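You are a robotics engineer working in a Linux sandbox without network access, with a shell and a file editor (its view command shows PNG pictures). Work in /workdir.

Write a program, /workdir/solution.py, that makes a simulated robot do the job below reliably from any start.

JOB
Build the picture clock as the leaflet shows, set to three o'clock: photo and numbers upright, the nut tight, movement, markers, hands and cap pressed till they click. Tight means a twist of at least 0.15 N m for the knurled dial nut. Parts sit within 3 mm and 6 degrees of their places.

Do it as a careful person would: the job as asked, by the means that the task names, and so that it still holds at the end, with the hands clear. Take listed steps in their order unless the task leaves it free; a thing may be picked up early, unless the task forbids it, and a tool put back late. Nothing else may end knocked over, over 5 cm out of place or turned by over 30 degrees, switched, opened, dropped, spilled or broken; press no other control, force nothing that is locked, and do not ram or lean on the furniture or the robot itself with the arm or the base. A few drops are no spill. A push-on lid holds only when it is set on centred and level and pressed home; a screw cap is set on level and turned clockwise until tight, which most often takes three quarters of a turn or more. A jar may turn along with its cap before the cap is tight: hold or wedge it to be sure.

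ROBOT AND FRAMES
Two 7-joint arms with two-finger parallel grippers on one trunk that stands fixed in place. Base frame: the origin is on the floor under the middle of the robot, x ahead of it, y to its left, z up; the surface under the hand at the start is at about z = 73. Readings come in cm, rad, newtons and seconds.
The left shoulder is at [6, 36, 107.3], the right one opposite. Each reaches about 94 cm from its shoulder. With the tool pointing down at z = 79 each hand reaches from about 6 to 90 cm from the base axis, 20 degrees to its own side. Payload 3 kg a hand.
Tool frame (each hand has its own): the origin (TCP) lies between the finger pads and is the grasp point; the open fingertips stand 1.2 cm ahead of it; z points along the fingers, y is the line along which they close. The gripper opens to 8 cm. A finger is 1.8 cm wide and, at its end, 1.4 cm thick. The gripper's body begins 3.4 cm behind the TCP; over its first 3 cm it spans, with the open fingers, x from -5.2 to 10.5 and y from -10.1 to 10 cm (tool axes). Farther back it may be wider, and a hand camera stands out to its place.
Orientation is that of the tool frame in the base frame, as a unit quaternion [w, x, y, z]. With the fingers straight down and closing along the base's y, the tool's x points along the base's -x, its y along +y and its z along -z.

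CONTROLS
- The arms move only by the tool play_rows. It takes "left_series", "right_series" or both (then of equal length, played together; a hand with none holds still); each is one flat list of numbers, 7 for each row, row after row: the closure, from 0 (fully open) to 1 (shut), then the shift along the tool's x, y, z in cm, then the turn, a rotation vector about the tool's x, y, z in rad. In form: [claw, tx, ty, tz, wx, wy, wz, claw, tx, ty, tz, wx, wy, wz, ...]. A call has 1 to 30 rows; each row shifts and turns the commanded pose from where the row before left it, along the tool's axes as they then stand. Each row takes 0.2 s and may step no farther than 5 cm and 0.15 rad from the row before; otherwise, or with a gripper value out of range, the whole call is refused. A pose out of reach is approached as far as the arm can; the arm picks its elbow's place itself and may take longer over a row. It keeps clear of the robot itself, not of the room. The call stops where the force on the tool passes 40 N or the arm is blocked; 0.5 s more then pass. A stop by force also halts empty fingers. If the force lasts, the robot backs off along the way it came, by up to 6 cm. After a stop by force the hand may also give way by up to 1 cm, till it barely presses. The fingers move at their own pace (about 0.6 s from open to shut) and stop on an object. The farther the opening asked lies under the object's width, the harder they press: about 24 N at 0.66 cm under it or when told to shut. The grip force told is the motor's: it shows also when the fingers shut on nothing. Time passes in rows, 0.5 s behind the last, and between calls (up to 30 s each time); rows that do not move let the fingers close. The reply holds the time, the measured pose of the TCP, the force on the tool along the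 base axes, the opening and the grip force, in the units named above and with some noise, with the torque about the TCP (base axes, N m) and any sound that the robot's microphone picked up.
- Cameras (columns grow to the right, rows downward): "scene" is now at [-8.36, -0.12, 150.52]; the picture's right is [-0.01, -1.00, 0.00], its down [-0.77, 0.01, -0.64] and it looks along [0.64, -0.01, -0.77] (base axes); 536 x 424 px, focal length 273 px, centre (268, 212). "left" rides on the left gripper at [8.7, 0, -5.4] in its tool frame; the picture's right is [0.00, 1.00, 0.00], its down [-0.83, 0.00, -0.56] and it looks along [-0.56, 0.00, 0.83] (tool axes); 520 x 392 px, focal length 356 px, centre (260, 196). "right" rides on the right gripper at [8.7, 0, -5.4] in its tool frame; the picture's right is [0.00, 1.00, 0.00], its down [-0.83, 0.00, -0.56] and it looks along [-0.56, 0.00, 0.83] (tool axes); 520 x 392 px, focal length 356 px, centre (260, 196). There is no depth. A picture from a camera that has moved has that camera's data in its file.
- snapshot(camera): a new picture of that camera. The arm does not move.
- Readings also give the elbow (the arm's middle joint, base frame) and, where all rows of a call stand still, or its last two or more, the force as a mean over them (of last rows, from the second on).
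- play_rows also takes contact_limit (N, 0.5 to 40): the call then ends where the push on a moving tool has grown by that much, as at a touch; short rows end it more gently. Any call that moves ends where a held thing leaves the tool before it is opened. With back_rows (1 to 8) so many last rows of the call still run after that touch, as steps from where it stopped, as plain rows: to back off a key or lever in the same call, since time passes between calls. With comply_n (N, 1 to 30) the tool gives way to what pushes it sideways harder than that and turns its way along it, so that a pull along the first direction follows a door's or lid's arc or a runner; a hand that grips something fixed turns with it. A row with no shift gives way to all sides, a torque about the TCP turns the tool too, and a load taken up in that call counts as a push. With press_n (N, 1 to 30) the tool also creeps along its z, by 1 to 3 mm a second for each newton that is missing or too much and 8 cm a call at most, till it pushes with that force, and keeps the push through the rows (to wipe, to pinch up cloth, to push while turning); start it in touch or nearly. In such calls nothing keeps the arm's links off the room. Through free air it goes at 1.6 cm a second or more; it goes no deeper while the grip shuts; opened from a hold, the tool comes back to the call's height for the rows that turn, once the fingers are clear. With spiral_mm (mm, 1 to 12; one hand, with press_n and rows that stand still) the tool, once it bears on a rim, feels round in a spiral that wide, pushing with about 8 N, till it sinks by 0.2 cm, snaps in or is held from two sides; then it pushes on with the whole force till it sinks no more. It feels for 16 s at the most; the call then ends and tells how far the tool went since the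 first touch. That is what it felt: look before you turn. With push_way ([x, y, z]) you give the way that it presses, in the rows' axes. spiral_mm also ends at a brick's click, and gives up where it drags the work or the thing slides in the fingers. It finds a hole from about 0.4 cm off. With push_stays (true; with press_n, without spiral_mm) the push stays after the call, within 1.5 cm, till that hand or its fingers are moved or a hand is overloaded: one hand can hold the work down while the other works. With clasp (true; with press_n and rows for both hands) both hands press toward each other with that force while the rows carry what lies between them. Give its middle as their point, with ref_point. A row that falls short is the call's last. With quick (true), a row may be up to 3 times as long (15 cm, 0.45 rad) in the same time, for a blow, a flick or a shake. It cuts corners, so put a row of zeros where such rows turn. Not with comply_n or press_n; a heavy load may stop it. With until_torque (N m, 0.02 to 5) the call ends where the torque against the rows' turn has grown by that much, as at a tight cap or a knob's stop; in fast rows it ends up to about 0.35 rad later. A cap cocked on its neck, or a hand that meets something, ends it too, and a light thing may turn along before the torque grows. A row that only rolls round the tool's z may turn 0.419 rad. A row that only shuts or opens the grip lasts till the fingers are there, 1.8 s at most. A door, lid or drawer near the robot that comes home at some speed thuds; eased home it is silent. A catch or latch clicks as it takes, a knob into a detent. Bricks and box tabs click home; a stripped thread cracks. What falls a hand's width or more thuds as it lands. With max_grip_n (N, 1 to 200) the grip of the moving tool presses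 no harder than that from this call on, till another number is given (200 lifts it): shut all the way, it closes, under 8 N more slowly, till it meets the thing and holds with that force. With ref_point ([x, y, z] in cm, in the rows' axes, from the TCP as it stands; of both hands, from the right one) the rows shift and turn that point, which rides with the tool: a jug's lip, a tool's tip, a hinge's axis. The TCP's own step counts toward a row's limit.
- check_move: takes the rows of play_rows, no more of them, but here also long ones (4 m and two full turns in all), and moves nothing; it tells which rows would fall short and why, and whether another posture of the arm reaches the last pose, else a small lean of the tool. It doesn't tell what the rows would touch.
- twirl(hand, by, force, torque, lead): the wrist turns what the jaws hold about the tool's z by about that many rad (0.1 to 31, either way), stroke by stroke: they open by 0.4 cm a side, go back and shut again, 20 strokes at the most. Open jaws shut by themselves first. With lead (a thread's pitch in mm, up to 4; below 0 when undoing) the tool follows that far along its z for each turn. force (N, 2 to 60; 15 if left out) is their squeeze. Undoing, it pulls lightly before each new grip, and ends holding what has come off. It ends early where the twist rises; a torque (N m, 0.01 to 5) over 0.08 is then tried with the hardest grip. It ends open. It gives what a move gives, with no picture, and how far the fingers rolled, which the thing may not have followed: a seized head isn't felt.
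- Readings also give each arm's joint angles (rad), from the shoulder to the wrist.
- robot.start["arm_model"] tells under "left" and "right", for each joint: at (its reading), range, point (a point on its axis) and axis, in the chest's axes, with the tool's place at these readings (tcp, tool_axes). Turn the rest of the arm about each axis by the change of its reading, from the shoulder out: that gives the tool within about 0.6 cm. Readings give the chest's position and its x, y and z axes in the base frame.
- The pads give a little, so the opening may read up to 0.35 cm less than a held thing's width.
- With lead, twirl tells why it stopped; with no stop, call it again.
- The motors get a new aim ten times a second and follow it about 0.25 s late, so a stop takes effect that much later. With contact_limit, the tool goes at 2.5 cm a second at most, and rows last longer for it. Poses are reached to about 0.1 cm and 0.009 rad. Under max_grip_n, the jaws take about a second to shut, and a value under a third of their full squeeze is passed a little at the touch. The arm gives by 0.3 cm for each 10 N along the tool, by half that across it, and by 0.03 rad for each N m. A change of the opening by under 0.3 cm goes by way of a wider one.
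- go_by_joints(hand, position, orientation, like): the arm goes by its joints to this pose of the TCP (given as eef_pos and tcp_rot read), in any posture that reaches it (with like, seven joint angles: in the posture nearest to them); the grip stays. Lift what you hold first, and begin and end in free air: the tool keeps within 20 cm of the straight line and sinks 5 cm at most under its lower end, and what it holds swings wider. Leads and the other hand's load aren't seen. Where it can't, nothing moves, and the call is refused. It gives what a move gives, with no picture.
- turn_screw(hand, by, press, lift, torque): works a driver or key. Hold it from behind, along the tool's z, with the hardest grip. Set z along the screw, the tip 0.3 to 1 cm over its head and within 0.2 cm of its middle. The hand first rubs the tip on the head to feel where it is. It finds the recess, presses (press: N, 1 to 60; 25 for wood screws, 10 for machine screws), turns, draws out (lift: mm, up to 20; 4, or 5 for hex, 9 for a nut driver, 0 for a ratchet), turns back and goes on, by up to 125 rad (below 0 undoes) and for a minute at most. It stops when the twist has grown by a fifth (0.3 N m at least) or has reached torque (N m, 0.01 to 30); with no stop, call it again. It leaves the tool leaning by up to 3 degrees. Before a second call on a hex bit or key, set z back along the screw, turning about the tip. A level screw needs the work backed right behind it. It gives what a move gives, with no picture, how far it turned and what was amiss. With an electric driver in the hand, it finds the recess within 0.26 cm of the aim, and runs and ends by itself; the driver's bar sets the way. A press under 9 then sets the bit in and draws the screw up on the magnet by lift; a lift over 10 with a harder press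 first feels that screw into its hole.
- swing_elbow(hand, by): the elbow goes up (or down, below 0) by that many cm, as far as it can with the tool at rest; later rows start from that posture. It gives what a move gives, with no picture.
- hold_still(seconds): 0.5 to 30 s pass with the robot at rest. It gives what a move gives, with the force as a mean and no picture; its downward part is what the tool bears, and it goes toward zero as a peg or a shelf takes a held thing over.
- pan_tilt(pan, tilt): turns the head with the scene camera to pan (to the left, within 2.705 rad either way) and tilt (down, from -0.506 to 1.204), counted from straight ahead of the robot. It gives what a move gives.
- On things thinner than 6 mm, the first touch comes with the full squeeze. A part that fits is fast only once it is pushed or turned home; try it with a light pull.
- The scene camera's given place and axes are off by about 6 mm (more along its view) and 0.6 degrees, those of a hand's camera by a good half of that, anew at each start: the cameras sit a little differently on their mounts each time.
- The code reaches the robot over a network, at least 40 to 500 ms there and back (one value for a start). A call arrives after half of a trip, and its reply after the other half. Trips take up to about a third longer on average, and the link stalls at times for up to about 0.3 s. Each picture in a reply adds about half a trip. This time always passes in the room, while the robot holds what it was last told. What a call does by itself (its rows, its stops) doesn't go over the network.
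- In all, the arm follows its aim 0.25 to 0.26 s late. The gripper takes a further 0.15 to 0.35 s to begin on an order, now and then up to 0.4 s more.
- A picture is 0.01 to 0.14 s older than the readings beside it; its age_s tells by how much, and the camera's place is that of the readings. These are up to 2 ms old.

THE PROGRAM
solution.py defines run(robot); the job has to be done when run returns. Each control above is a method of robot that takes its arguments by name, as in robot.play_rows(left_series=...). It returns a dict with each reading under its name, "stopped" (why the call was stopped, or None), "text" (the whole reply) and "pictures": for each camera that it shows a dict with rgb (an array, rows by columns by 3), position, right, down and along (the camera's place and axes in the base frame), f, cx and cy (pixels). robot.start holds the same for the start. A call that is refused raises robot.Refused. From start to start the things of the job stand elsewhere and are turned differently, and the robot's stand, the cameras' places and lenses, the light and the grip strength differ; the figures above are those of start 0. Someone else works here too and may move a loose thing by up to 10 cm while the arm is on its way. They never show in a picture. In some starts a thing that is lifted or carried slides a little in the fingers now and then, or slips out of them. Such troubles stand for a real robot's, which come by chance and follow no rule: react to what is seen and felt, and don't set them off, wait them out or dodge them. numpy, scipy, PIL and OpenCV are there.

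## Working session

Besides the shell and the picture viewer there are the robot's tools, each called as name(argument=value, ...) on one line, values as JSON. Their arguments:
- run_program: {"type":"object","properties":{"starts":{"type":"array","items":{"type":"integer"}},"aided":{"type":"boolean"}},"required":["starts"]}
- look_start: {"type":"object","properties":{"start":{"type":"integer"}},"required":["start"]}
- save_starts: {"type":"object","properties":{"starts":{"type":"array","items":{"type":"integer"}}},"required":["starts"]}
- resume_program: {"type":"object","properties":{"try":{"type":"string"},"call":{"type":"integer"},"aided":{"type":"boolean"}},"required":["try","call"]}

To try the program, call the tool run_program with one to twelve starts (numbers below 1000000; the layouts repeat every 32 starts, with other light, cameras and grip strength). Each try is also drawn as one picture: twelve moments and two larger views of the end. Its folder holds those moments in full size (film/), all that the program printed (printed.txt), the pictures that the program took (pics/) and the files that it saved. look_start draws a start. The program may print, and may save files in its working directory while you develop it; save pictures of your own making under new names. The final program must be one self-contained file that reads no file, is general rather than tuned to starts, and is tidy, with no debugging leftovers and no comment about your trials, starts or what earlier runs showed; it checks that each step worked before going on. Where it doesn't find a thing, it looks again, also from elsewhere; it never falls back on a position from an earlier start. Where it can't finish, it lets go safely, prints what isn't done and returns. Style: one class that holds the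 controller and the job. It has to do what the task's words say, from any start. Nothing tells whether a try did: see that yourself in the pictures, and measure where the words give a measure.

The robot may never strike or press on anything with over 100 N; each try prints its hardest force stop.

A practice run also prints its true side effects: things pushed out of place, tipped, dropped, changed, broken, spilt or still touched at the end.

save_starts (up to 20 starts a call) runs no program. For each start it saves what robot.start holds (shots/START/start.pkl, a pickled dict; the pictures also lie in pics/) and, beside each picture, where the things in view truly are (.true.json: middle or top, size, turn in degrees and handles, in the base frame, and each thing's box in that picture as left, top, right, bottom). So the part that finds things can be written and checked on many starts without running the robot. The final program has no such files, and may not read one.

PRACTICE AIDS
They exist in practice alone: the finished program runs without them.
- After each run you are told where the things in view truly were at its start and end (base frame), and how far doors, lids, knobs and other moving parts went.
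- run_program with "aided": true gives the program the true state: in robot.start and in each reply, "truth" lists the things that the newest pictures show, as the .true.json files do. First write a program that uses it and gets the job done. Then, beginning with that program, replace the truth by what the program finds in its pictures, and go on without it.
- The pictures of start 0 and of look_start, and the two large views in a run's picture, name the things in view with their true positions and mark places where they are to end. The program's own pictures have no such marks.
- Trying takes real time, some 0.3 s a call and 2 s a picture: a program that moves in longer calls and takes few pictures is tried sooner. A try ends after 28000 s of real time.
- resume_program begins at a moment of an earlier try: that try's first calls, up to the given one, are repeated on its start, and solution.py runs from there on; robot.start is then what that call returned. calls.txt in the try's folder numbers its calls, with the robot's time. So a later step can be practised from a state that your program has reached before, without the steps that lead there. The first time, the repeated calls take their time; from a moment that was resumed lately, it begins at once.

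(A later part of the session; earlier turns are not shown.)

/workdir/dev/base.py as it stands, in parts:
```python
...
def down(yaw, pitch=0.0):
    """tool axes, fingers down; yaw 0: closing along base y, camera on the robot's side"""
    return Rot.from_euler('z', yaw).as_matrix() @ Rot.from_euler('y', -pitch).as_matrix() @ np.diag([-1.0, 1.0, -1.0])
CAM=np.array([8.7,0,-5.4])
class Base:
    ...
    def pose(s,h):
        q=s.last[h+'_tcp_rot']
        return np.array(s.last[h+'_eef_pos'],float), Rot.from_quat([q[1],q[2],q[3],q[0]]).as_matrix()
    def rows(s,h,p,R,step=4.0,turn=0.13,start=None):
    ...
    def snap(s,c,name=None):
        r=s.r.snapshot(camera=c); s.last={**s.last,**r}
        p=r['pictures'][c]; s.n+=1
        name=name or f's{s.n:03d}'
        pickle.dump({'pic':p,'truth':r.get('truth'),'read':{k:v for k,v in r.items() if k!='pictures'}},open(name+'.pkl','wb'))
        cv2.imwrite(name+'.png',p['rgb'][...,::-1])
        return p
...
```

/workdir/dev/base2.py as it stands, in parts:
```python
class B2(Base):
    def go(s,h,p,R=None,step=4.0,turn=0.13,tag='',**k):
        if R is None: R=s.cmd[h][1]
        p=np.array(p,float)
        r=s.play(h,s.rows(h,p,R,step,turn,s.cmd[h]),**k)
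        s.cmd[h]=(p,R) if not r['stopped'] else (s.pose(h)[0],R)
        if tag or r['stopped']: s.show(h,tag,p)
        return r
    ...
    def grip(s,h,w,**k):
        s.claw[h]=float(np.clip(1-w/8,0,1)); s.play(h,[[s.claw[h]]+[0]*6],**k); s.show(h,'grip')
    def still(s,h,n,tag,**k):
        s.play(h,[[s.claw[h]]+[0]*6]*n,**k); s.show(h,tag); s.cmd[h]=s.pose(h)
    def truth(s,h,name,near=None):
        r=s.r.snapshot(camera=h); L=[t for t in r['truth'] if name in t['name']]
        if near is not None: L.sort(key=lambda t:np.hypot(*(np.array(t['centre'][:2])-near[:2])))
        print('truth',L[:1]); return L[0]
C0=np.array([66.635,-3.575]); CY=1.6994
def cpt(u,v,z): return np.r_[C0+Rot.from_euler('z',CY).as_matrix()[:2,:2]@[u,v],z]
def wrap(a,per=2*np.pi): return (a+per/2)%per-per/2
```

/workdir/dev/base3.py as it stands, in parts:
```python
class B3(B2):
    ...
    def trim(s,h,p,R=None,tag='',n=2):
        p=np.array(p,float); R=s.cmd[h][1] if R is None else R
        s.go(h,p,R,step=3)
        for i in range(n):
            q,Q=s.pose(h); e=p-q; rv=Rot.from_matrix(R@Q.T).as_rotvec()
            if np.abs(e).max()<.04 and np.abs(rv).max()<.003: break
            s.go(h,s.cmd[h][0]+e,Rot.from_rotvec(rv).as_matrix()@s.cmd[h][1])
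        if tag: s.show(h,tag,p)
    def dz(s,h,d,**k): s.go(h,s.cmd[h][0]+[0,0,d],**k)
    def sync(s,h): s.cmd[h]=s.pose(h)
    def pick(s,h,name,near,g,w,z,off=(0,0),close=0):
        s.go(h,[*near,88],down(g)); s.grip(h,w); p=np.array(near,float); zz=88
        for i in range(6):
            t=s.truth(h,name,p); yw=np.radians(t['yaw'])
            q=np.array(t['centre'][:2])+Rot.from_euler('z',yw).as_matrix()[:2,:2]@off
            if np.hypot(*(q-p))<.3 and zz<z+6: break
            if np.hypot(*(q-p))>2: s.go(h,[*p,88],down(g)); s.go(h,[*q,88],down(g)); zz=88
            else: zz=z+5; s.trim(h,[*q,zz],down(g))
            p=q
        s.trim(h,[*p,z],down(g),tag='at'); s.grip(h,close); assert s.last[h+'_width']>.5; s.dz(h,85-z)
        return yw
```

```bash
cd /workdir; head -44 runs/014_start0/printed.txt | cut -c1-330; cd runs/014_start0; python3 -c "
import cv2,numpy as np
ims=[cv2.imread(n+'.png') for n in 'six0 six1 six2 hour0 hour1'.split()]+[cv2.imread('hour hand2.png')]
cv2.imwrite('/workdir/v/a.png',np.vstack([np.hstack(ims[:3]),np.hstack(ims[3:])]))"; tail -32 calls.txt | tr '\n' ';'
```

```text
grip [49.93  8.04 88.11]  rv [ 0.004 -0.    -0.   ] F [0.2, -0.1, 0.1] T [0.01, -0.02, 0.0] w 3.99 0.2 t 344.0 []
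truth [{'name': 'number six tile', 'centre': [49.8, 8.1, 73.8], 'size': [2.6, 2.6, 1.7], 'yaw': -4.0, 'tilt': 0, 'foot_top_z': [73.0, 74.7]}]
truth [{'name': 'number six tile', 'centre': [49.8, 8.1, 73.8], 'size': [2.6, 2.6, 1.7], 'yaw': -4.0, 'tilt': 0, 'foot_top_z': [73.0, 74.7]}]
at [49.84  8.15 75.01] [ 0.04  0.05 -0.04] rv [ 0.002  0.004 -0.001] F [0.8, 0.0, -1.1] T [-0.02, 0.01, 0.01] w 3.99 0.1 t 349.4 []
grip [49.84  8.14 75.01]  rv [ 0.002  0.004 -0.001] F [-0.1, 0.7, 0.0] T [-0.02, -0.01, 0.0] w 2.53 24.4 t 350.6 []
above [74.09 -2.8  80.45] [-0.16 -0.07  0.  ] rv [-0.003 -0.     0.004] F [0.0, -1.0, 1.4] T [0.04, -0.02, 0.05] w 2.53 24.1 t 357.8 []
touch [74.21 -2.74 78.48] [0.11 0.08 1.1 ] rv [-0.003 -0.     0.004] F [0.4, -0.9, 0.2] T [-0.02, 0.01, -0.01] w 2.53 23.6 t 360.3 ['stopped in row 9 (left hand): the force on the tool changed by as much as was asked; the commanded pose now li']
spiral [74.08 -2.52 77.8 ]  rv [-0.001  0.001 -0.008] F [-1.0, 0.5, 1.1] T [-0.01, 0.0, 0.0] w 2.53 24.4 t 365.7 ['the left tool went since the first touch: [-0.15, 0.21, -0.64]', 'stopped in row 3 (left hand): it sank and bears again, or is held from two sides; the commanded pose is now th']
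grip [74.09 -2.53 77.83]  rv [0.    0.    0.001] F [-0.1, -0.4, 0.6] T [0.01, -0.03, -0.02] w 3.5 0.1 t 366.8 ['stopped in row 1 (left hand): the force on the tool passed its limit at 40 N (the readings are from after the ']
truth [{'name': 'number six tile', 'centre': [74.1, -2.6, 76.7], 'size': [2.6, 2.6, 1.7], 'yaw': 95.0, 'tilt': 0, 'foot_top_z': [75.8, 77.5]}]
grip [75.33 11.19 88.04]  rv [0.    0.    0.002] F [0.1, -1.3, 0.2] T [-0.02, -0.03, 0.0] w 2.84 0.0 t 372.3 []
truth [{'name': 'round hour stud', 'centre': [75.3, 11.2, 73.8], 'size': [1.6, 1.6, 1.7], 'yaw': -85.0, 'tilt': 0, 'foot_top_z': [73.0, 74.7]}]
truth [{'name': 'round hour stud', 'centre': [75.3, 11.2, 73.8], 'size': [1.6, 1.6, 1.7], 'yaw': -85.0, 'tilt': 0, 'foot_top_z': [73.0, 74.7]}]
at [75.27 11.15 75.03] [-0.03 -0.05 -0.02] rv [-0.002  0.002  0.006] F [-0.7, -0.2, 0.5] T [-0.02, 0.0, 0.03] w 2.84 0.0 t 377.9 []
grip [75.28 11.15 75.03]  rv [-0.002  0.002 -0.002] F [-0.2, -0.2, 0.1] T [-0.04, -0.03, 0.01] w 1.48 24.1 t 379.1 []
above [61.17  3.65 80.52] [0.01 0.   0.07] rv [-0.004  0.004 -0.002] F [0.1, -0.1, -0.1] T [0.03, -0.02, 0.02] w 1.48 23.8 t 384.3 []
touch [61.15  3.71 78.55] [ 0.05 -0.07  1.04] rv [-0.004  0.004 -0.002] F [-0.2, -0.1, 0.0] T [0.03, 0.02, -0.05] w 1.48 23.5 t 386.7 ['stopped in row 9 (left hand): the force on the tool changed by as much as was asked; the commanded pose now li']
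spiral [61.05  3.76 77.82]  rv [ 0.002 -0.004 -0.006] F [0.2, -0.8, 0.7] T [0.0, 0.04, 0.02] w 1.48 24.1 t 390.1 ['the left tool went since the first touch: [-0.11, 0.09, -0.69]', 'stopped in row 3 (left hand): it sank and bears again, or is held from two sides; the commanded pose is now th']
pull [61.04  3.77 78.36] [-0.01  0.01  0.04] rv [ 0.002 -0.     0.   ] F [-0.4, 1.8, 0.4] T [0.01, -0.01, -0.01] w 1.48 23.7 t 392.8 []
spiral [60.88  3.82 77.82]  rv [0. 0. 0.] F [0.7, -1.0, -0.2] T [0.01, 0.02, -0.05] w 1.48 23.4 t 396.9 ['the left tool went since the first touch: [-0.16, 0.06, -0.08]', 'heard: snap', 'stopped in row 3 (left hand): it sank and bears again, or is held from two sides; the commanded pose is now th']
grip [60.88  3.82 77.83]  rv [0. 0. 0.] F [0.4, -0.3, -0.2] T [0.01, 0.02, -0.02] w 2.79 0.0 t 398.4 []
truth [{'name': 'round hour stud', 'centre': [60.8, 3.8, 76.7], 'size': [1.6, 1.6, 1.7], 'yaw': -83.0, 'tilt': 0, 'foot_top_z': [75.8, 77.5]}]
grip [ 63.61 -27.47  87.97]  rv [0.004 0.008 0.001] F [0.4, 0.6, 0.4] T [0.03, -0.01, 0.0] w 3.19 0.0 t 406.8 []
truth [{'name': 'short hour hand', 'centre': [63.6, -27.4, 73.4], 'size': [5.1, 1.8, 0.8], 'yaw': -112.0, 'tilt': 0, 'foot_top_z': [73.0, 73.8]}]
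truth [{'name': 'short hour hand', 'centre': [63.6, -27.4, 73.4], 'size': [5.1, 1.8, 0.8], 'yaw': -112.0, 'tilt': 0, 'foot_top_z': [73.0, 73.8]}]
at [ 64.21 -25.79  74.37] [-0.01  0.08  0.04] rv [0.002 0.008 0.004] F [-0.5, -0.5, -0.6] T [0.01, 0.0, -0.02] w 3.19 0.1 t 412.2 []
grip [ 64.21 -25.79  74.37]  rv [0.002 0.008 0.004] F [-0.1, 0.1, -0.6] T [0.0, -0.03, 0.01] w 1.72 24.2 t 413.2 []
above [66.5  -3.62 81.51] [ 0.   -0.02  0.01] rv [-0.001  0.001  0.01 ] F [0.0, 0.4, 0.6] T [0.02, -0.01, 0.06] w 1.72 24.0 t 421.9 []
touch [66.55 -3.55 81.09] [-0.06  0.04  2.6 ] rv [-0.001  0.001  0.01 ] F [-0.1, -0.3, 0.7] T [0.03, 0.0, -0.01] w 1.72 23.6 t 423.3 ['stopped in row 4 (right hand): the force on the tool changed by as much as was asked; the commanded pose now l']
spiral [66.48 -3.53 79.82]  rv [0.004 0.007 0.002] F [-0.2, 1.1, 0.3] T [0.01, 0.03, 0.03] w 1.72 24.1 t 425.9 ['the right tool went since the first touch: [-0.04, 0.03, -1.19]', 'stopped in row 3 (right hand): it sank and bears again, or is held from two sides; the commanded pose is now t']
grip [66.49 -3.53 79.74]  rv [0. 0. 0.] F [0.1, -0.3, 0.5] T [0.01, 0.02, 0.03] w 3.21 0.0 t 427.1 []
truth [{'name': 'short hour hand', 'centre': [66.3, -1.8, 78.1], 'size': [5.1, 1.8, 0.8], 'yaw': 88.0, 'tilt': 0, 'foot_top_z': [77.7, 78.5]}]
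grip [ 40.59 -29.39  87.93]  rv [ 0.005 -0.002 -0.001] F [0.4, 0.6, 0.4] T [-0.01, 0.0, -0.04] w 3.21 0.0 t 433.6 []
truth [{'name': 'long minute hand', 'centre': [40.6, -29.5, 73.4], 'size': [1.8, 7.1, 0.8], 'yaw': 135.0, 'tilt': 0, 'foot_top_z': [73.0, 73.8]}]
truth [{'name': 'long minute hand', 'centre': [40.6, -29.5, 73.4], 'size': [1.8, 7.1, 0.8], 'yaw': 135.0, 'tilt': 0, 'foot_top_z': [73.0, 73.8]}]
truth [{'name': 'long minute hand', 'centre': [40.6, -29.5, 73.4], 'size': [1.8, 7.1, 0.8], 'yaw': 135.0, 'tilt': 0, 'foot_top_z': [73.0, 73.8]}]
 [ 42.53 -27.51  74.94] [0.06 0.12 0.61] rv [-0.002  0.004  0.   ] F [-0.2, -0.5, -0.4] T [0.01, 0.0, -0.01] w 3.21 0.1 t 439.4 ['stopped in row 2 (right hand): the force on the tool passed its limit at 42 N (the readings are from after the']
at [ 42.46 -27.61  74.34] [-0.01  0.02  0.01] rv [-0.004  0.     0.001] F [-0.2, -1.3, -0.4] T [-0.01, 0.03, 0.03] w 3.21 0.0 t 441.0 []
grip [ 42.46 -27.61  74.34]  rv [-0.004  0.     0.001] F [-0.9, -0.4, -1.1] T [-0.02, 0.02, 0.02] w 0.02 18.7 t 442.3 []
Traceback (most recent call last):
159 409.7 s snapshot;160 410.7 s play_rows;161 411.4 s play_rows;162 412.2 s play_rows;163 413.2 s play_rows;164 414.3 s play_rows;165 419.1 s play_rows;166 420.2 s play_rows;167 421.0 s play_rows;168 421.9 s play_rows;169 421.9 s snapshot;170 423.3 s play_rows;171 425.9 s play_rows;172 425.9 s snapshot;173 427.1 s play_rows;174 428.2 s play_rows;175 428.3 s snapshot;176 428.4 s snapshot;177 432.8 s play_rows;178 433.6 s play_rows;179 433.7 s snapshot;180 434.4 s play_rows;181 435.2 s play_rows;182 435.3 s snapshot;183 436.5 s play_rows;184 437.3 s play_rows;185 438.0 s play_rows;186 438.2 s snapshot;187 439.4 s play_rows;188 440.2 s play_rows;189 441.0 s play_rows;190 442.3 s play_rows;
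```

View /workdir/v/a.png

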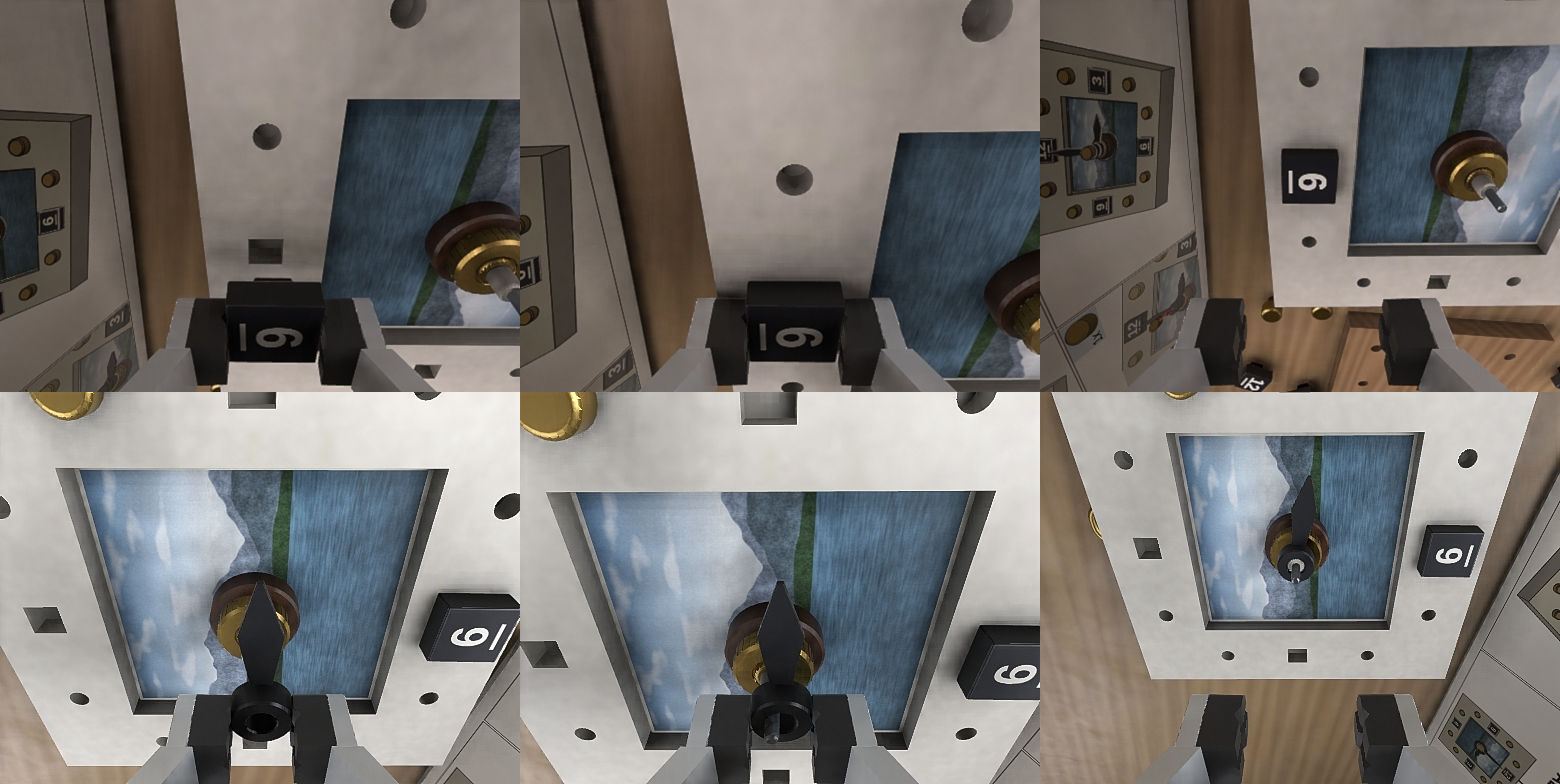

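```bash
cd /workdir; python3 - <<'E'
s=open('dev/base3.py').read()
s=s.replace("s.trim(h,[*p,z],down(g),tag='at'); s.grip(h,close); assert s.last[h+'_width']>.5; s.dz(h,85-z)","""s.dz(h,-4,step=1.5); s.dz(h,z-s.pose(h)[0][2],step=.3,contact_limit=5,tag='at'); s.grip(h,close)
        if s.last[h+'_width']<.5: s.dz(h,10); return s.pick(h,name,near,g,w,z,off)
        s.dz(h,85-z)""").replace("print('truth'","#")
open('dev/base3.py','w').write(s)
s=open('dev/base2.py').read()
s=s.replace("print('truth',L[:1]); return L[0]","print('  truth',*[L[0][k] for k in ('name','centre','yaw','tilt','foot_top_z')]); return L[0]")
open('dev/base2.py','w').write(s)
E
cat dev/base.py dev/base2.py dev/base3.py > solution.py; cat >> solution.py <<'E'
C0=np.array([66.5,-3.6]); CY=np.radians(96.4)
def run(robot):
    b=B3(robot); h='right'; b.claw[h]=.5
    b.dz(h,8); b.go(h,[55,-35,95],down(0))
    def put(h,u,v,z,g2,w,name,n=12):
        b.go(h,cpt(u,v,85),down(g2)); b.trim(h,cpt(u,v,z+2.6),down(g2),tag='above'); b.snap(h,name+'0')
        for i in range(3):
            b.dz(h,z-.3-b.pose(h)[0][2],step=.25,tag='touch',contact_limit=3)
            if 'snap' in b.last['text'] or b.pose(h)[0][2]<z+.15: break
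            b.still(h,3,'spiral',press_n=n,spiral_mm=3)
            if 'snap' in b.last['text'] or b.pose(h)[0][2]<z+.15: break
        for lim in (5,10,16,22,28):
            if 'snap' in b.last['text']: break
            b.sync(h); b.dz(h,-1.2,step=.06,tag=f'push{lim}',contact_limit=lim)
        b.snap(h,name+'1'); b.truth(h,name,b.pose(h)[0])
    def off(h,w,name):
        b.grip(h,w); b.dz(h,8); b.truth(h,name,b.pose(h)[0]); b.snap(h,name+'2')
    def pull(h,lims):
        for lim in lims:
            b.sync(h); z=b.pose(h)[0][2]; b.dz(h,.9,step=.05,tag=f'pull{lim}',contact_limit=lim)
            if not b.last['stopped']: break
            b.go(h,[*b.cmd[h][0][:2],z],tag='back')
    h='left'
    g=np.radians(-4); yw=b.pick(h,'six',[49.8,8.1],g,4,75.3); g2=wrap(g+CY-yw)
    put(h,0,-7.8,78.1,g2,4,'six'); off(h,4,'six')
    b.pick(h,'stud',[75.3,11.2],0,2.8,75.3)
    put(h,7.8,4.5,78.1,0,2.8,'stud')
    pull(h,(2,5,12)); b.truth(h,'case')
    put(h,7.8,4.5,78.1,0,2.8,'stud'); off(h,2.8,'stud')
    b.go(h,[50,45,100],down(0))
    h='right'
    g=np.radians(-112+180); yw=b.pick(h,'hour hand',[63.6,-27.4],g,3.2,74.4,(-1.65,0)); g2=wrap(g+CY-yw)
    put(h,0,0,79.0,g2,3.2,'hour hand'); off(h,3.2,'hour hand')
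    g=np.radians(135-90); yw=b.pick(h,'minute',[40.6,-29.5],g,3.2,74.4,(0,-2.65)); g2=wrap(g+CY-yw)
    put(h,0,0,79.9,g2,3.2,'minute'); off(h,3.2,'minute')
    b.pick(h,'cap',[58.4,-35.9],0,3,74.4)
    put(h,0,0,80.6,0,3,'cap'); off(h,3,'cap')
E
```

```text
(no output)
```

resume_program(try="runs/013_start0", call=99, aided=true)

```text
start 0: the program ran to its end; ended at 505 s after 148 calls; force stops 0; side effects: none; picture: runs/015_start0/film.png
truly, at the start (base frame, cm): square clock case middle [65.3, -3.7, 74.8], turned 97.0 degrees; lake photo dial middle [79.2, -43.1, 73.7], turned 27.0 degrees; clock movement middle [73.4, -24.0, 76.1], turned 45.0 degrees; knurled dial nut middle [52.1, -32.9, 73.4], turned 45.0 degrees; number twelve tile middle [76.4, 20.7, 73.8], turned 66.0 degrees; number three tile middle [47.8, 17.7, 73.8], turned 157.0 degrees; number six tile middle [49.8, 8.1, 73.8], turned -4.0 degrees; number nine tile middle [71.4, 23.8, 73.8], turned -58.0 degrees; round hour stud middle [75.3, 11.2, 73.8], turned -85.0 degrees; round hour stud middle [80.1, 33.6, 73.8], turned -132.0 degrees; round hour stud middle [82.3, 23.0, 73.8], turned -112.0 degrees; round hour stud middle [71.6, 10.5, 73.8], turned 77.0 degrees; short hour hand middle [63.6, -27.4, 73.4], turned -112.0 degrees; long minute hand middle [40.6, -29.5, 73.4], turned 135.0 degrees; domed center cap middle [58.4, -35.9, 73.6], turned 178.0 degrees; short candle middle [61.0, 39.5, 77.4], turned -90.0 degrees
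truly, at the end (base frame, cm): square clock case middle [65.0, -3.5, 74.8], turned 97.0 degrees; lake photo dial middle [66.3, -3.4, 76.0], turned 97.0 degrees; clock movement middle [67.0, -3.3, 76.7], turned 97.0 degrees; knurled dial nut middle [66.3, -3.4, 77.1], turned 60.0 degrees; number twelve tile middle [76.4, 20.7, 73.8], turned 66.0 degrees; number three tile middle [47.8, 17.7, 73.8], turned 157.0 degrees; number six tile middle [74.0, -2.5, 76.7], turned 97.0 degrees; number nine tile middle [71.4, 23.8, 73.8], turned -58.0 degrees; round hour stud middle [60.9, 3.8, 76.7], turned -79.0 degrees; round hour stud middle [82.3, 23.0, 73.8], turned -112.0 degrees; round hour stud middle [71.6, 10.5, 73.8], turned 77.0 degrees; short hour hand middle [66.1, -1.7, 78.0], turned 97.0 degrees; long minute hand middle [63.7, -3.6, 78.9], turned 96.0 degrees; domed center cap middle [66.3, -3.4, 79.9], turned 176.0 degrees; picture clock leaflet middle [89.8, -6.3, 86.3], turned -90.0 degrees; short candle middle [61.0, 39.5, 77.4], turned -90.0 degrees
] F [0.3, 1.0, -0.1] T [0.0, 0.01, -0.01] w 3.22 0.0 t 462.4 []
grip [ 40.15 -20.65  74.46]  rv [-0.002 -0.001  0.001] F [0.4, -0.7, 0.1] T [-0.01, -0.01, 0.01] w 1.68 23.6 t 463.5 []
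above [66.49 -3.54 82.53] [-0.01  0.06  0.03] rv [ 0.  0. -0.] F [-0.8, -0.2, 0.8] T [0.01, 0.02, -0.03] w 1.68 23.8 t 469.5 []
touch [66.47 -3.62 81.27] [ 0.04 -0.03  1.62] rv [ 0.  0. -0.] F [0.2, -0.3, 0.4] T [0.01, -0.02, 0.0] w 1.68 24.4 t 471.6 ['stopped in row 7 (right hand): the force on the tool changed by as much as was asked; the commanded pose now l']
spiral [66.36 -3.47 79.96]  rv [ 0.004 -0.002 -0.   ] F [0.4, 0.9, 0.8] T [0.01, -0.04, 0.01] w 1.7 24.2 t 475.1 ['the right tool went since the first touch: [-0.12, 0.13, -1.27]', 'heard: snap', 'stopped in row 3 (right hand): it sank and bears again, or is held from two sides; the commanded pose is now t']
  truth long minute hand [63.7, -3.7, 78.9] 96.0 0 [78.5, 79.3]
grip [66.35 -3.47 79.95]  rv [0. 0. 0.] F [0.2, 0.5, 0.6] T [0.03, -0.02, 0.01] w 3.2 0.1 t 476.6 []
  truth long minute hand [63.7, -3.7, 78.9] 96.0 0 [78.5, 79.3]
grip [ 58.39 -35.9   88.02]  rv [ 0.002 -0.002  0.002] F [0.4, -0.3, 0.6] T [0.01, 0.06, -0.04] w 3.0 0.1 t 481.8 []
  truth domed center cap [58.4, -35.9, 73.6] 178.0 0 [73.0, 74.1]
  truth domed center cap [58.4, -35.9, 73.6] 178.0 0 [73.0, 74.1]
at [ 58.43 -35.98  74.33] [ 0.09 -0.04  0.03] rv [-0.002 -0.004 -0.002] F [-0.3, -1.1, 0.7] T [0.04, 0.02, -0.02] w 3.0 0.0 t 487.2 []
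grip [ 58.43 -35.98  74.33]  rv [-0.002 -0.004 -0.002] F [-0.4, -0.5, 0.3] T [-0.01, 0.02, 0.02] w 1.51 24.1 t 488.4 []
above [66.45 -3.6  83.16] [-0.05  0.   -0.04] rv [0. 0. 0.] F [-0.6, -0.3, 0.1] T [-0.03, -0.01, 0.01] w 1.51 24.1 t 494.2 []
touch [66.45 -3.63 81.11] [-0.04 -0.06  0.75] rv [0. 0. 0.] F [1.1, 0.3, 0.3] T [0.0, -0.01, -0.01] w 1.51 23.6 t 497.0 ['stopped in row 10 (right hand): the force on the tool changed by as much as was asked; the commanded pose now ']
spiral [66.3  -3.37 80.55]  rv [ 0.002 -0.004  0.   ] F [-0.5, -0.6, 0.6] T [0.03, 0.02, -0.01] w 1.51 23.7 t 502.4 ['the right tool went since the first touch: [-0.15, 0.22, -0.55]', 'heard: snap', 'stopped in row 3 (right hand): it sank and bears again, or is held from two sides; the commanded pose is now t']
  truth domed center cap [66.3, -3.4, 79.9] 176.0 0 [79.3, 80.5]
grip [66.3  -3.37 80.55]  rv [0. 0. 0.] F [-0.5, -0.6, -0.2] T [-0.04, 0.0, 0.02] w 3.0 0.0 t 503.9 []
  truth domed center cap [66.3, -3.4, 79.9] 176.0 0 [79.3, 80.5]
```

```bash
cd /workdir; sed -e 's/stopped in row [0-9]* ([a-z]* hand): //' -e 's/the force on the tool changed by.*/LIMIT/' -e 's/it sank and bears.*/SANK/' runs/015_start0/printed.txt | cut -c1-230
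```

```text
grip [49.94  8.08 88.13]  rv [-0.002  0.004  0.004] F [0.5, -0.5, -0.4] T [0.01, -0.01, 0.0] w 3.98 0.1 t 343.9 []
  truth number six tile [49.8, 8.1, 73.8] -4.0 0 [73.0, 74.7]
  truth number six tile [49.8, 8.1, 73.8] -4.0 0 [73.0, 74.7]
at [50.    8.17 75.25] [ 0.13 -0.05  0.03] rv [0.002 0.002 0.001] F [0.2, -0.2, 0.5] T [0.01, 0.03, -0.02] w 3.98 0.0 t 349.4 []
grip [50.    8.17 75.26]  rv [0.002 0.002 0.001] F [-0.1, 0.3, 0.8] T [-0.03, -0.01, 0.02] w 2.49 24.4 t 350.5 []
above [74.19 -2.64 80.69] [-0.06  0.09 -0.01] rv [-0.001 -0.001 -0.001] F [-0.2, 0.3, 0.6] T [-0.01, -0.01, -0.01] w 2.49 24.3 t 357.8 []
touch [74.13 -2.54 78.75] [0.05 0.04 0.9 ] rv [-0.001 -0.001 -0.001] F [0.7, 0.0, 0.7] T [0.0, -0.04, 0.06] w 2.49 24.4 t 360.8 ['LIMIT
spiral [74.01 -2.32 78.07]  rv [-0.005  0.015  0.002] F [0.9, -0.9, 1.0] T [0.04, -0.06, -0.07] w 2.49 23.5 t 365.6 ['the left tool went since the first touch: [-0.17, 0.22, -0.63]', 'heard: snap', 'SANK
  truth number six tile [74.0, -2.5, 76.7] 97.0 0 [75.8, 77.5]
grip [74.01 -2.32 78.06]  rv [0. 0. 0.] F [-0.5, 0.4, 0.2] T [-0.02, 0.01, 0.0] w 4.02 0.1 t 367.0 []
  truth number six tile [74.0, -2.5, 76.7] 97.0 0 [75.8, 77.5]
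grip [75.27 11.12 87.97]  rv [ 0.002  0.002 -0.002] F [-0.2, 0.7, 0.5] T [0.0, 0.0, -0.02] w 2.79 0.0 t 372.4 []
  truth round hour stud [75.3, 11.2, 73.8] -85.0 0 [73.0, 74.7]
  truth round hour stud [75.3, 11.2, 73.8] -85.0 0 [73.0, 74.7]
at [75.26 11.18 75.24] [ 0.05  0.   -0.05] rv [0.    0.002 0.002] F [0.5, 0.4, 0.5] T [0.01, -0.02, -0.01] w 2.79 0.1 t 377.9 []
grip [75.27 11.17 75.26]  rv [0.    0.002 0.002] F [0.0, -0.1, -0.8] T [0.02, 0.01, -0.01] w 1.47 24.2 t 379.1 []
above [61.18  3.58 80.74] [ 0.02 -0.07  0.04] rv [ 0.     0.002 -0.   ] F [-0.4, 0.5, -0.7] T [0.05, -0.01, 0.01] w 1.47 23.6 t 384.2 []
touch [61.04  3.66 78.86] [-0.09  0.    1.02] rv [ 0.     0.004 -0.   ] F [-1.2, -0.4, -0.3] T [0.01, 0.03, -0.01] w 1.47 24.0 t 386.8 ['LIMIT
spiral [60.92  3.74 78.04]  rv [-0.002 -0.006 -0.   ] F [0.4, -0.2, 0.7] T [-0.01, 0.01, -0.01] w 1.47 24.4 t 391.1 ['the left tool went since the first touch: [-0.14, 0.07, -0.76]', 'heard: snap', 'SANK
  truth round hour stud [60.9, 3.7, 76.7] -80.0 0 [75.8, 77.5]
pull2 [60.92  3.74 78.04] [ 0.   0.  -0.9] rv [0. 0. 0.] F [0.2, 0.0, 0.3] T [0.0, 0.0, 0.0] w 1.47 24.5 t 392.6 ['LIMIT
back [60.92  3.74 78.04] [0. 0. 0.] rv [0. 0. 0.] F [0.5, 1.0, -0.3] T [0.02, -0.03, 0.01] w 1.47 24.0 t 393.3 []
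pull5 [60.91  3.74 78.04] [-0.01  0.   -0.9 ] rv [0. 0. 0.] F [-0.9, 0.0, -0.5] T [0.05, -0.02, 0.03] w 1.47 24.2 t 394.7 ['LIMIT
back [60.91  3.74 78.04] [0. 0. 0.] rv [0. 0. 0.] F [-0.3, -0.2, -0.5] T [0.01, 0.01, 0.02] w 1.47 24.1 t 395.5 []
pull12 [60.91  3.72 79.  ] [ 0.   -0.02  0.06] rv [0. 0. 0.] F [0.7, 0.5, -0.6] T [-0.04, 0.02, -0.01] w 1.47 24.0 t 399.9 ['heard: pop']
  truth square clock case [65.0, -3.6, 74.8] 97.0 0 [73.0, 76.6]
above [61.14  3.64 80.65] [-0.02 -0.01 -0.05] rv [-0.002 -0.     0.004] F [-0.5, -0.1, 0.2] T [0.01, -0.01, 0.01] w 1.47 23.1 t 403.4 []
touch [61.18  3.71 78.84] [0.01 0.02 1.  ] rv [-0.002 -0.     0.004] F [-0.2, 0.1, 0.2] T [-0.02, 0.01, 0.02] w 1.47 24.3 t 406.1 ['LIMIT
spiral [60.98  3.79 78.04]  rv [-0.004 -0.006  0.002] F [-0.4, -0.2, 0.3] T [-0.02, 0.02, 0.02] w 1.47 24.0 t 410.9 ['the left tool went since the first touch: [-0.22, 0.11, -0.76]', 'heard: snap', 'SANK
  truth round hour stud [60.9, 3.8, 76.7] -79.0 0 [75.8, 77.5]
grip [60.97  3.79 78.04]  rv [0. 0. 0.] F [-0.7, -0.1, 0.1] T [-0.01, -0.01, 0.0] w 2.86 0.1 t 412.0 []
  truth round hour stud [60.9, 3.8, 76.7] -79.0 0 [75.8, 77.5]
grip [ 63.74 -27.37  88.03]  rv [0.003 0.002 0.001] F [-1.3, 0.1, -1.0] T [0.0, 0.0, -0.02] w 3.16 0.1 t 420.2 []
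  truth short hour hand [63.6, -27.4, 73.4] -112.0 0 [73.0, 73.8]
  truth short hour hand [63.6, -27.4, 73.4] -112.0 0 [73.0, 73.8]
at [ 64.28 -25.64  74.32] [0.1  0.   0.12] rv [0.003 0.002 0.004] F [0.4, -0.2, 1.5] T [0.0, 0.0, -0.02] w 3.16 0.1 t 425.6 []
grip [ 64.29 -25.64  74.32]  rv [0.003 0.002 0.004] F [-0.5, -0.3, -0.7] T [0.03, -0.01, -0.01] w 1.7 23.3 t 426.8 []
above [66.48 -3.55 81.59] [-0.02  0.05 -0.01] rv [ 0.003  0.    -0.001] F [-0.2, 0.3, -0.2] T [-0.03, 0.0, -0.02] w 1.7 23.4 t 435.4 []
touch [66.5  -3.52 79.8 ] [ 0.02 -0.06  1.36] rv [ 0.003  0.003 -0.001] F [0.4, 0.2, 1.1] T [0.01, 0.06, -0.02] w 1.7 24.2 t 437.9 ['LIMIT
spiral [66.35 -3.71 78.9 ]  rv [ 0.01   0.002 -0.001] F [-0.1, 0.4, 0.6] T [-0.02, 0.0, 0.01] w 1.7 24.3 t 442.6 ['the right tool went since the first touch: [-0.18, -0.19, -0.87]', 'heard: snap', 'SANK
  truth short hour hand [66.1, -1.8, 78.0] 97.0 0 [77.6, 78.4]
grip [66.35 -3.71 78.89]  rv [0. 0. 0.] F [0.2, 0.7, 0.5] T [-0.04, -0.02, -0.04] w 3.22 0.0 t 443.8 []
  truth short hour hand [66.1, -1.8, 78.0] 97.0 0 [77.6, 78.4]
grip [ 40.77 -29.58  87.94]  rv [0.003 0.003 0.   ] F [0.3, 0.4, -0.3] T [0.01, -0.01, -0.01] w 3.22 0.0 t 450.2 []
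  truth long minute hand [40.6, -29.5, 73.4] 135.0 0 [73.0, 73.8]
  truth long minute hand [40.6, -29.5, 73.4] 135.0 0 [73.0, 73.8]
  truth long minute hand [38.3, -22.6, 73.4] 138.0 0 [73.0, 73.8]
  truth long minute hand [38.3, -22.6, 73.4] 138.0 0 [73.0, 73.8]
  truth long minute hand [38.3, -22.6, 73.4] 138.0 0 [73.0, 73.8]
at [ 40.15 -20.64  74.46] [ 0.01 -0.09 -0.06] rv [-0.002 -0.001  0.001] F [0.3, 1.0, -0.1] T [0.0, 0.01, -0.01] w 3.22 0.0 t 462.4 []
grip [ 40.15 -20.65  74.46]  rv [-0.002 -0.001  0.001] F [0.4, -0.7, 0.1] T [-0.01, -0.01, 0.01] w 1.68 23.6 t 463.5 []
above [66.49 -3.54 82.53] [-0.01  0.06  0.03] rv [ 0.  0. -0.] F [-0.8, -0.2, 0.8] T [0.01, 0.02, -0.03] w 1.68 23.8 t 469.5 []
touch [66.47 -3.62 81.27] [ 0.04 -0.03  1.62] rv [ 0.  0. -0.] F [0.2, -0.3, 0.4] T [0.01, -0.02, 0.0] w 1.68 24.4 t 471.6 ['LIMIT
spiral [66.36 -3.47 79.96]  rv [ 0.004 -0.002 -0.   ] F [0.4, 0.9, 0.8] T [0.01, -0.04, 0.01] w 1.7 24.2 t 475.1 ['the right tool went since the first touch: [-0.12, 0.13, -1.27]', 'heard: snap', 'SANK
  truth long minute hand [63.7, -3.7, 78.9] 96.0 0 [78.5, 79.3]
grip [66.35 -3.47 79.95]  rv [0. 0. 0.] F [0.2, 0.5, 0.6] T [0.03, -0.02, 0.01] w 3.2 0.1 t 476.6 []
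  truth long minute hand [63.7, -3.7, 78.9] 96.0 0 [78.5, 79.3]
grip [ 58.39 -35.9   88.02]  rv [ 0.002 -0.002  0.002] F [0.4, -0.3, 0.6] T [0.01, 0.06, -0.04] w 3.0 0.1 t 481.8 []
  truth domed center cap [58.4, -35.9, 73.6] 178.0 0 [73.0, 74.1]
  truth domed center cap [58.4, -35.9, 73.6] 178.0 0 [73.0, 74.1]
at [ 58.43 -35.98  74.33] [ 0.09 -0.04  0.03] rv [-0.002 -0.004 -0.002] F [-0.3, -1.1, 0.7] T [0.04, 0.02, -0.02] w 3.0 0.0 t 487.2 []
grip [ 58.43 -35.98  74.33]  rv [-0.002 -0.004 -0.002] F [-0.4, -0.5, 0.3] T [-0.01, 0.02, 0.02] w 1.51 24.1 t 488.4 []
above [66.45 -3.6  83.16] [-0.05  0.   -0.04] rv [0. 0. 0.] F [-0.6, -0.3, 0.1] T [-0.03, -0.01, 0.01] w 1.51 24.1 t 494.2 []
touch [66.45 -3.63 81.11] [-0.04 -0.06  0.75] rv [0. 0. 0.] F [1.1, 0.3, 0.3] T [0.0, -0.01, -0.01] w 1.51 23.6 t 497.0 ['LIMIT
spiral [66.3  -3.37 80.55]  rv [ 0.002 -0.004  0.   ] F [-0.5, -0.6, 0.6] T [0.03, 0.02, -0.01] w 1.51 23.7 t 502.4 ['the right tool went since the first touch: [-0.15, 0.22, -0.55]', 'heard: snap', 'SANK
  truth domed center cap [66.3, -3.4, 79.9] 176.0 0 [79.3, 80.5]
grip [66.3  -3.37 80.55]  rv [0. 0. 0.] F [-0.5, -0.6, -0.2] T [-0.04, 0.0, 0.02] w 3.0 0.0 t 503.9 []
  truth domed center cap [66.3, -3.4, 79.9] 176.0 0 [79.3, 80.5]
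```

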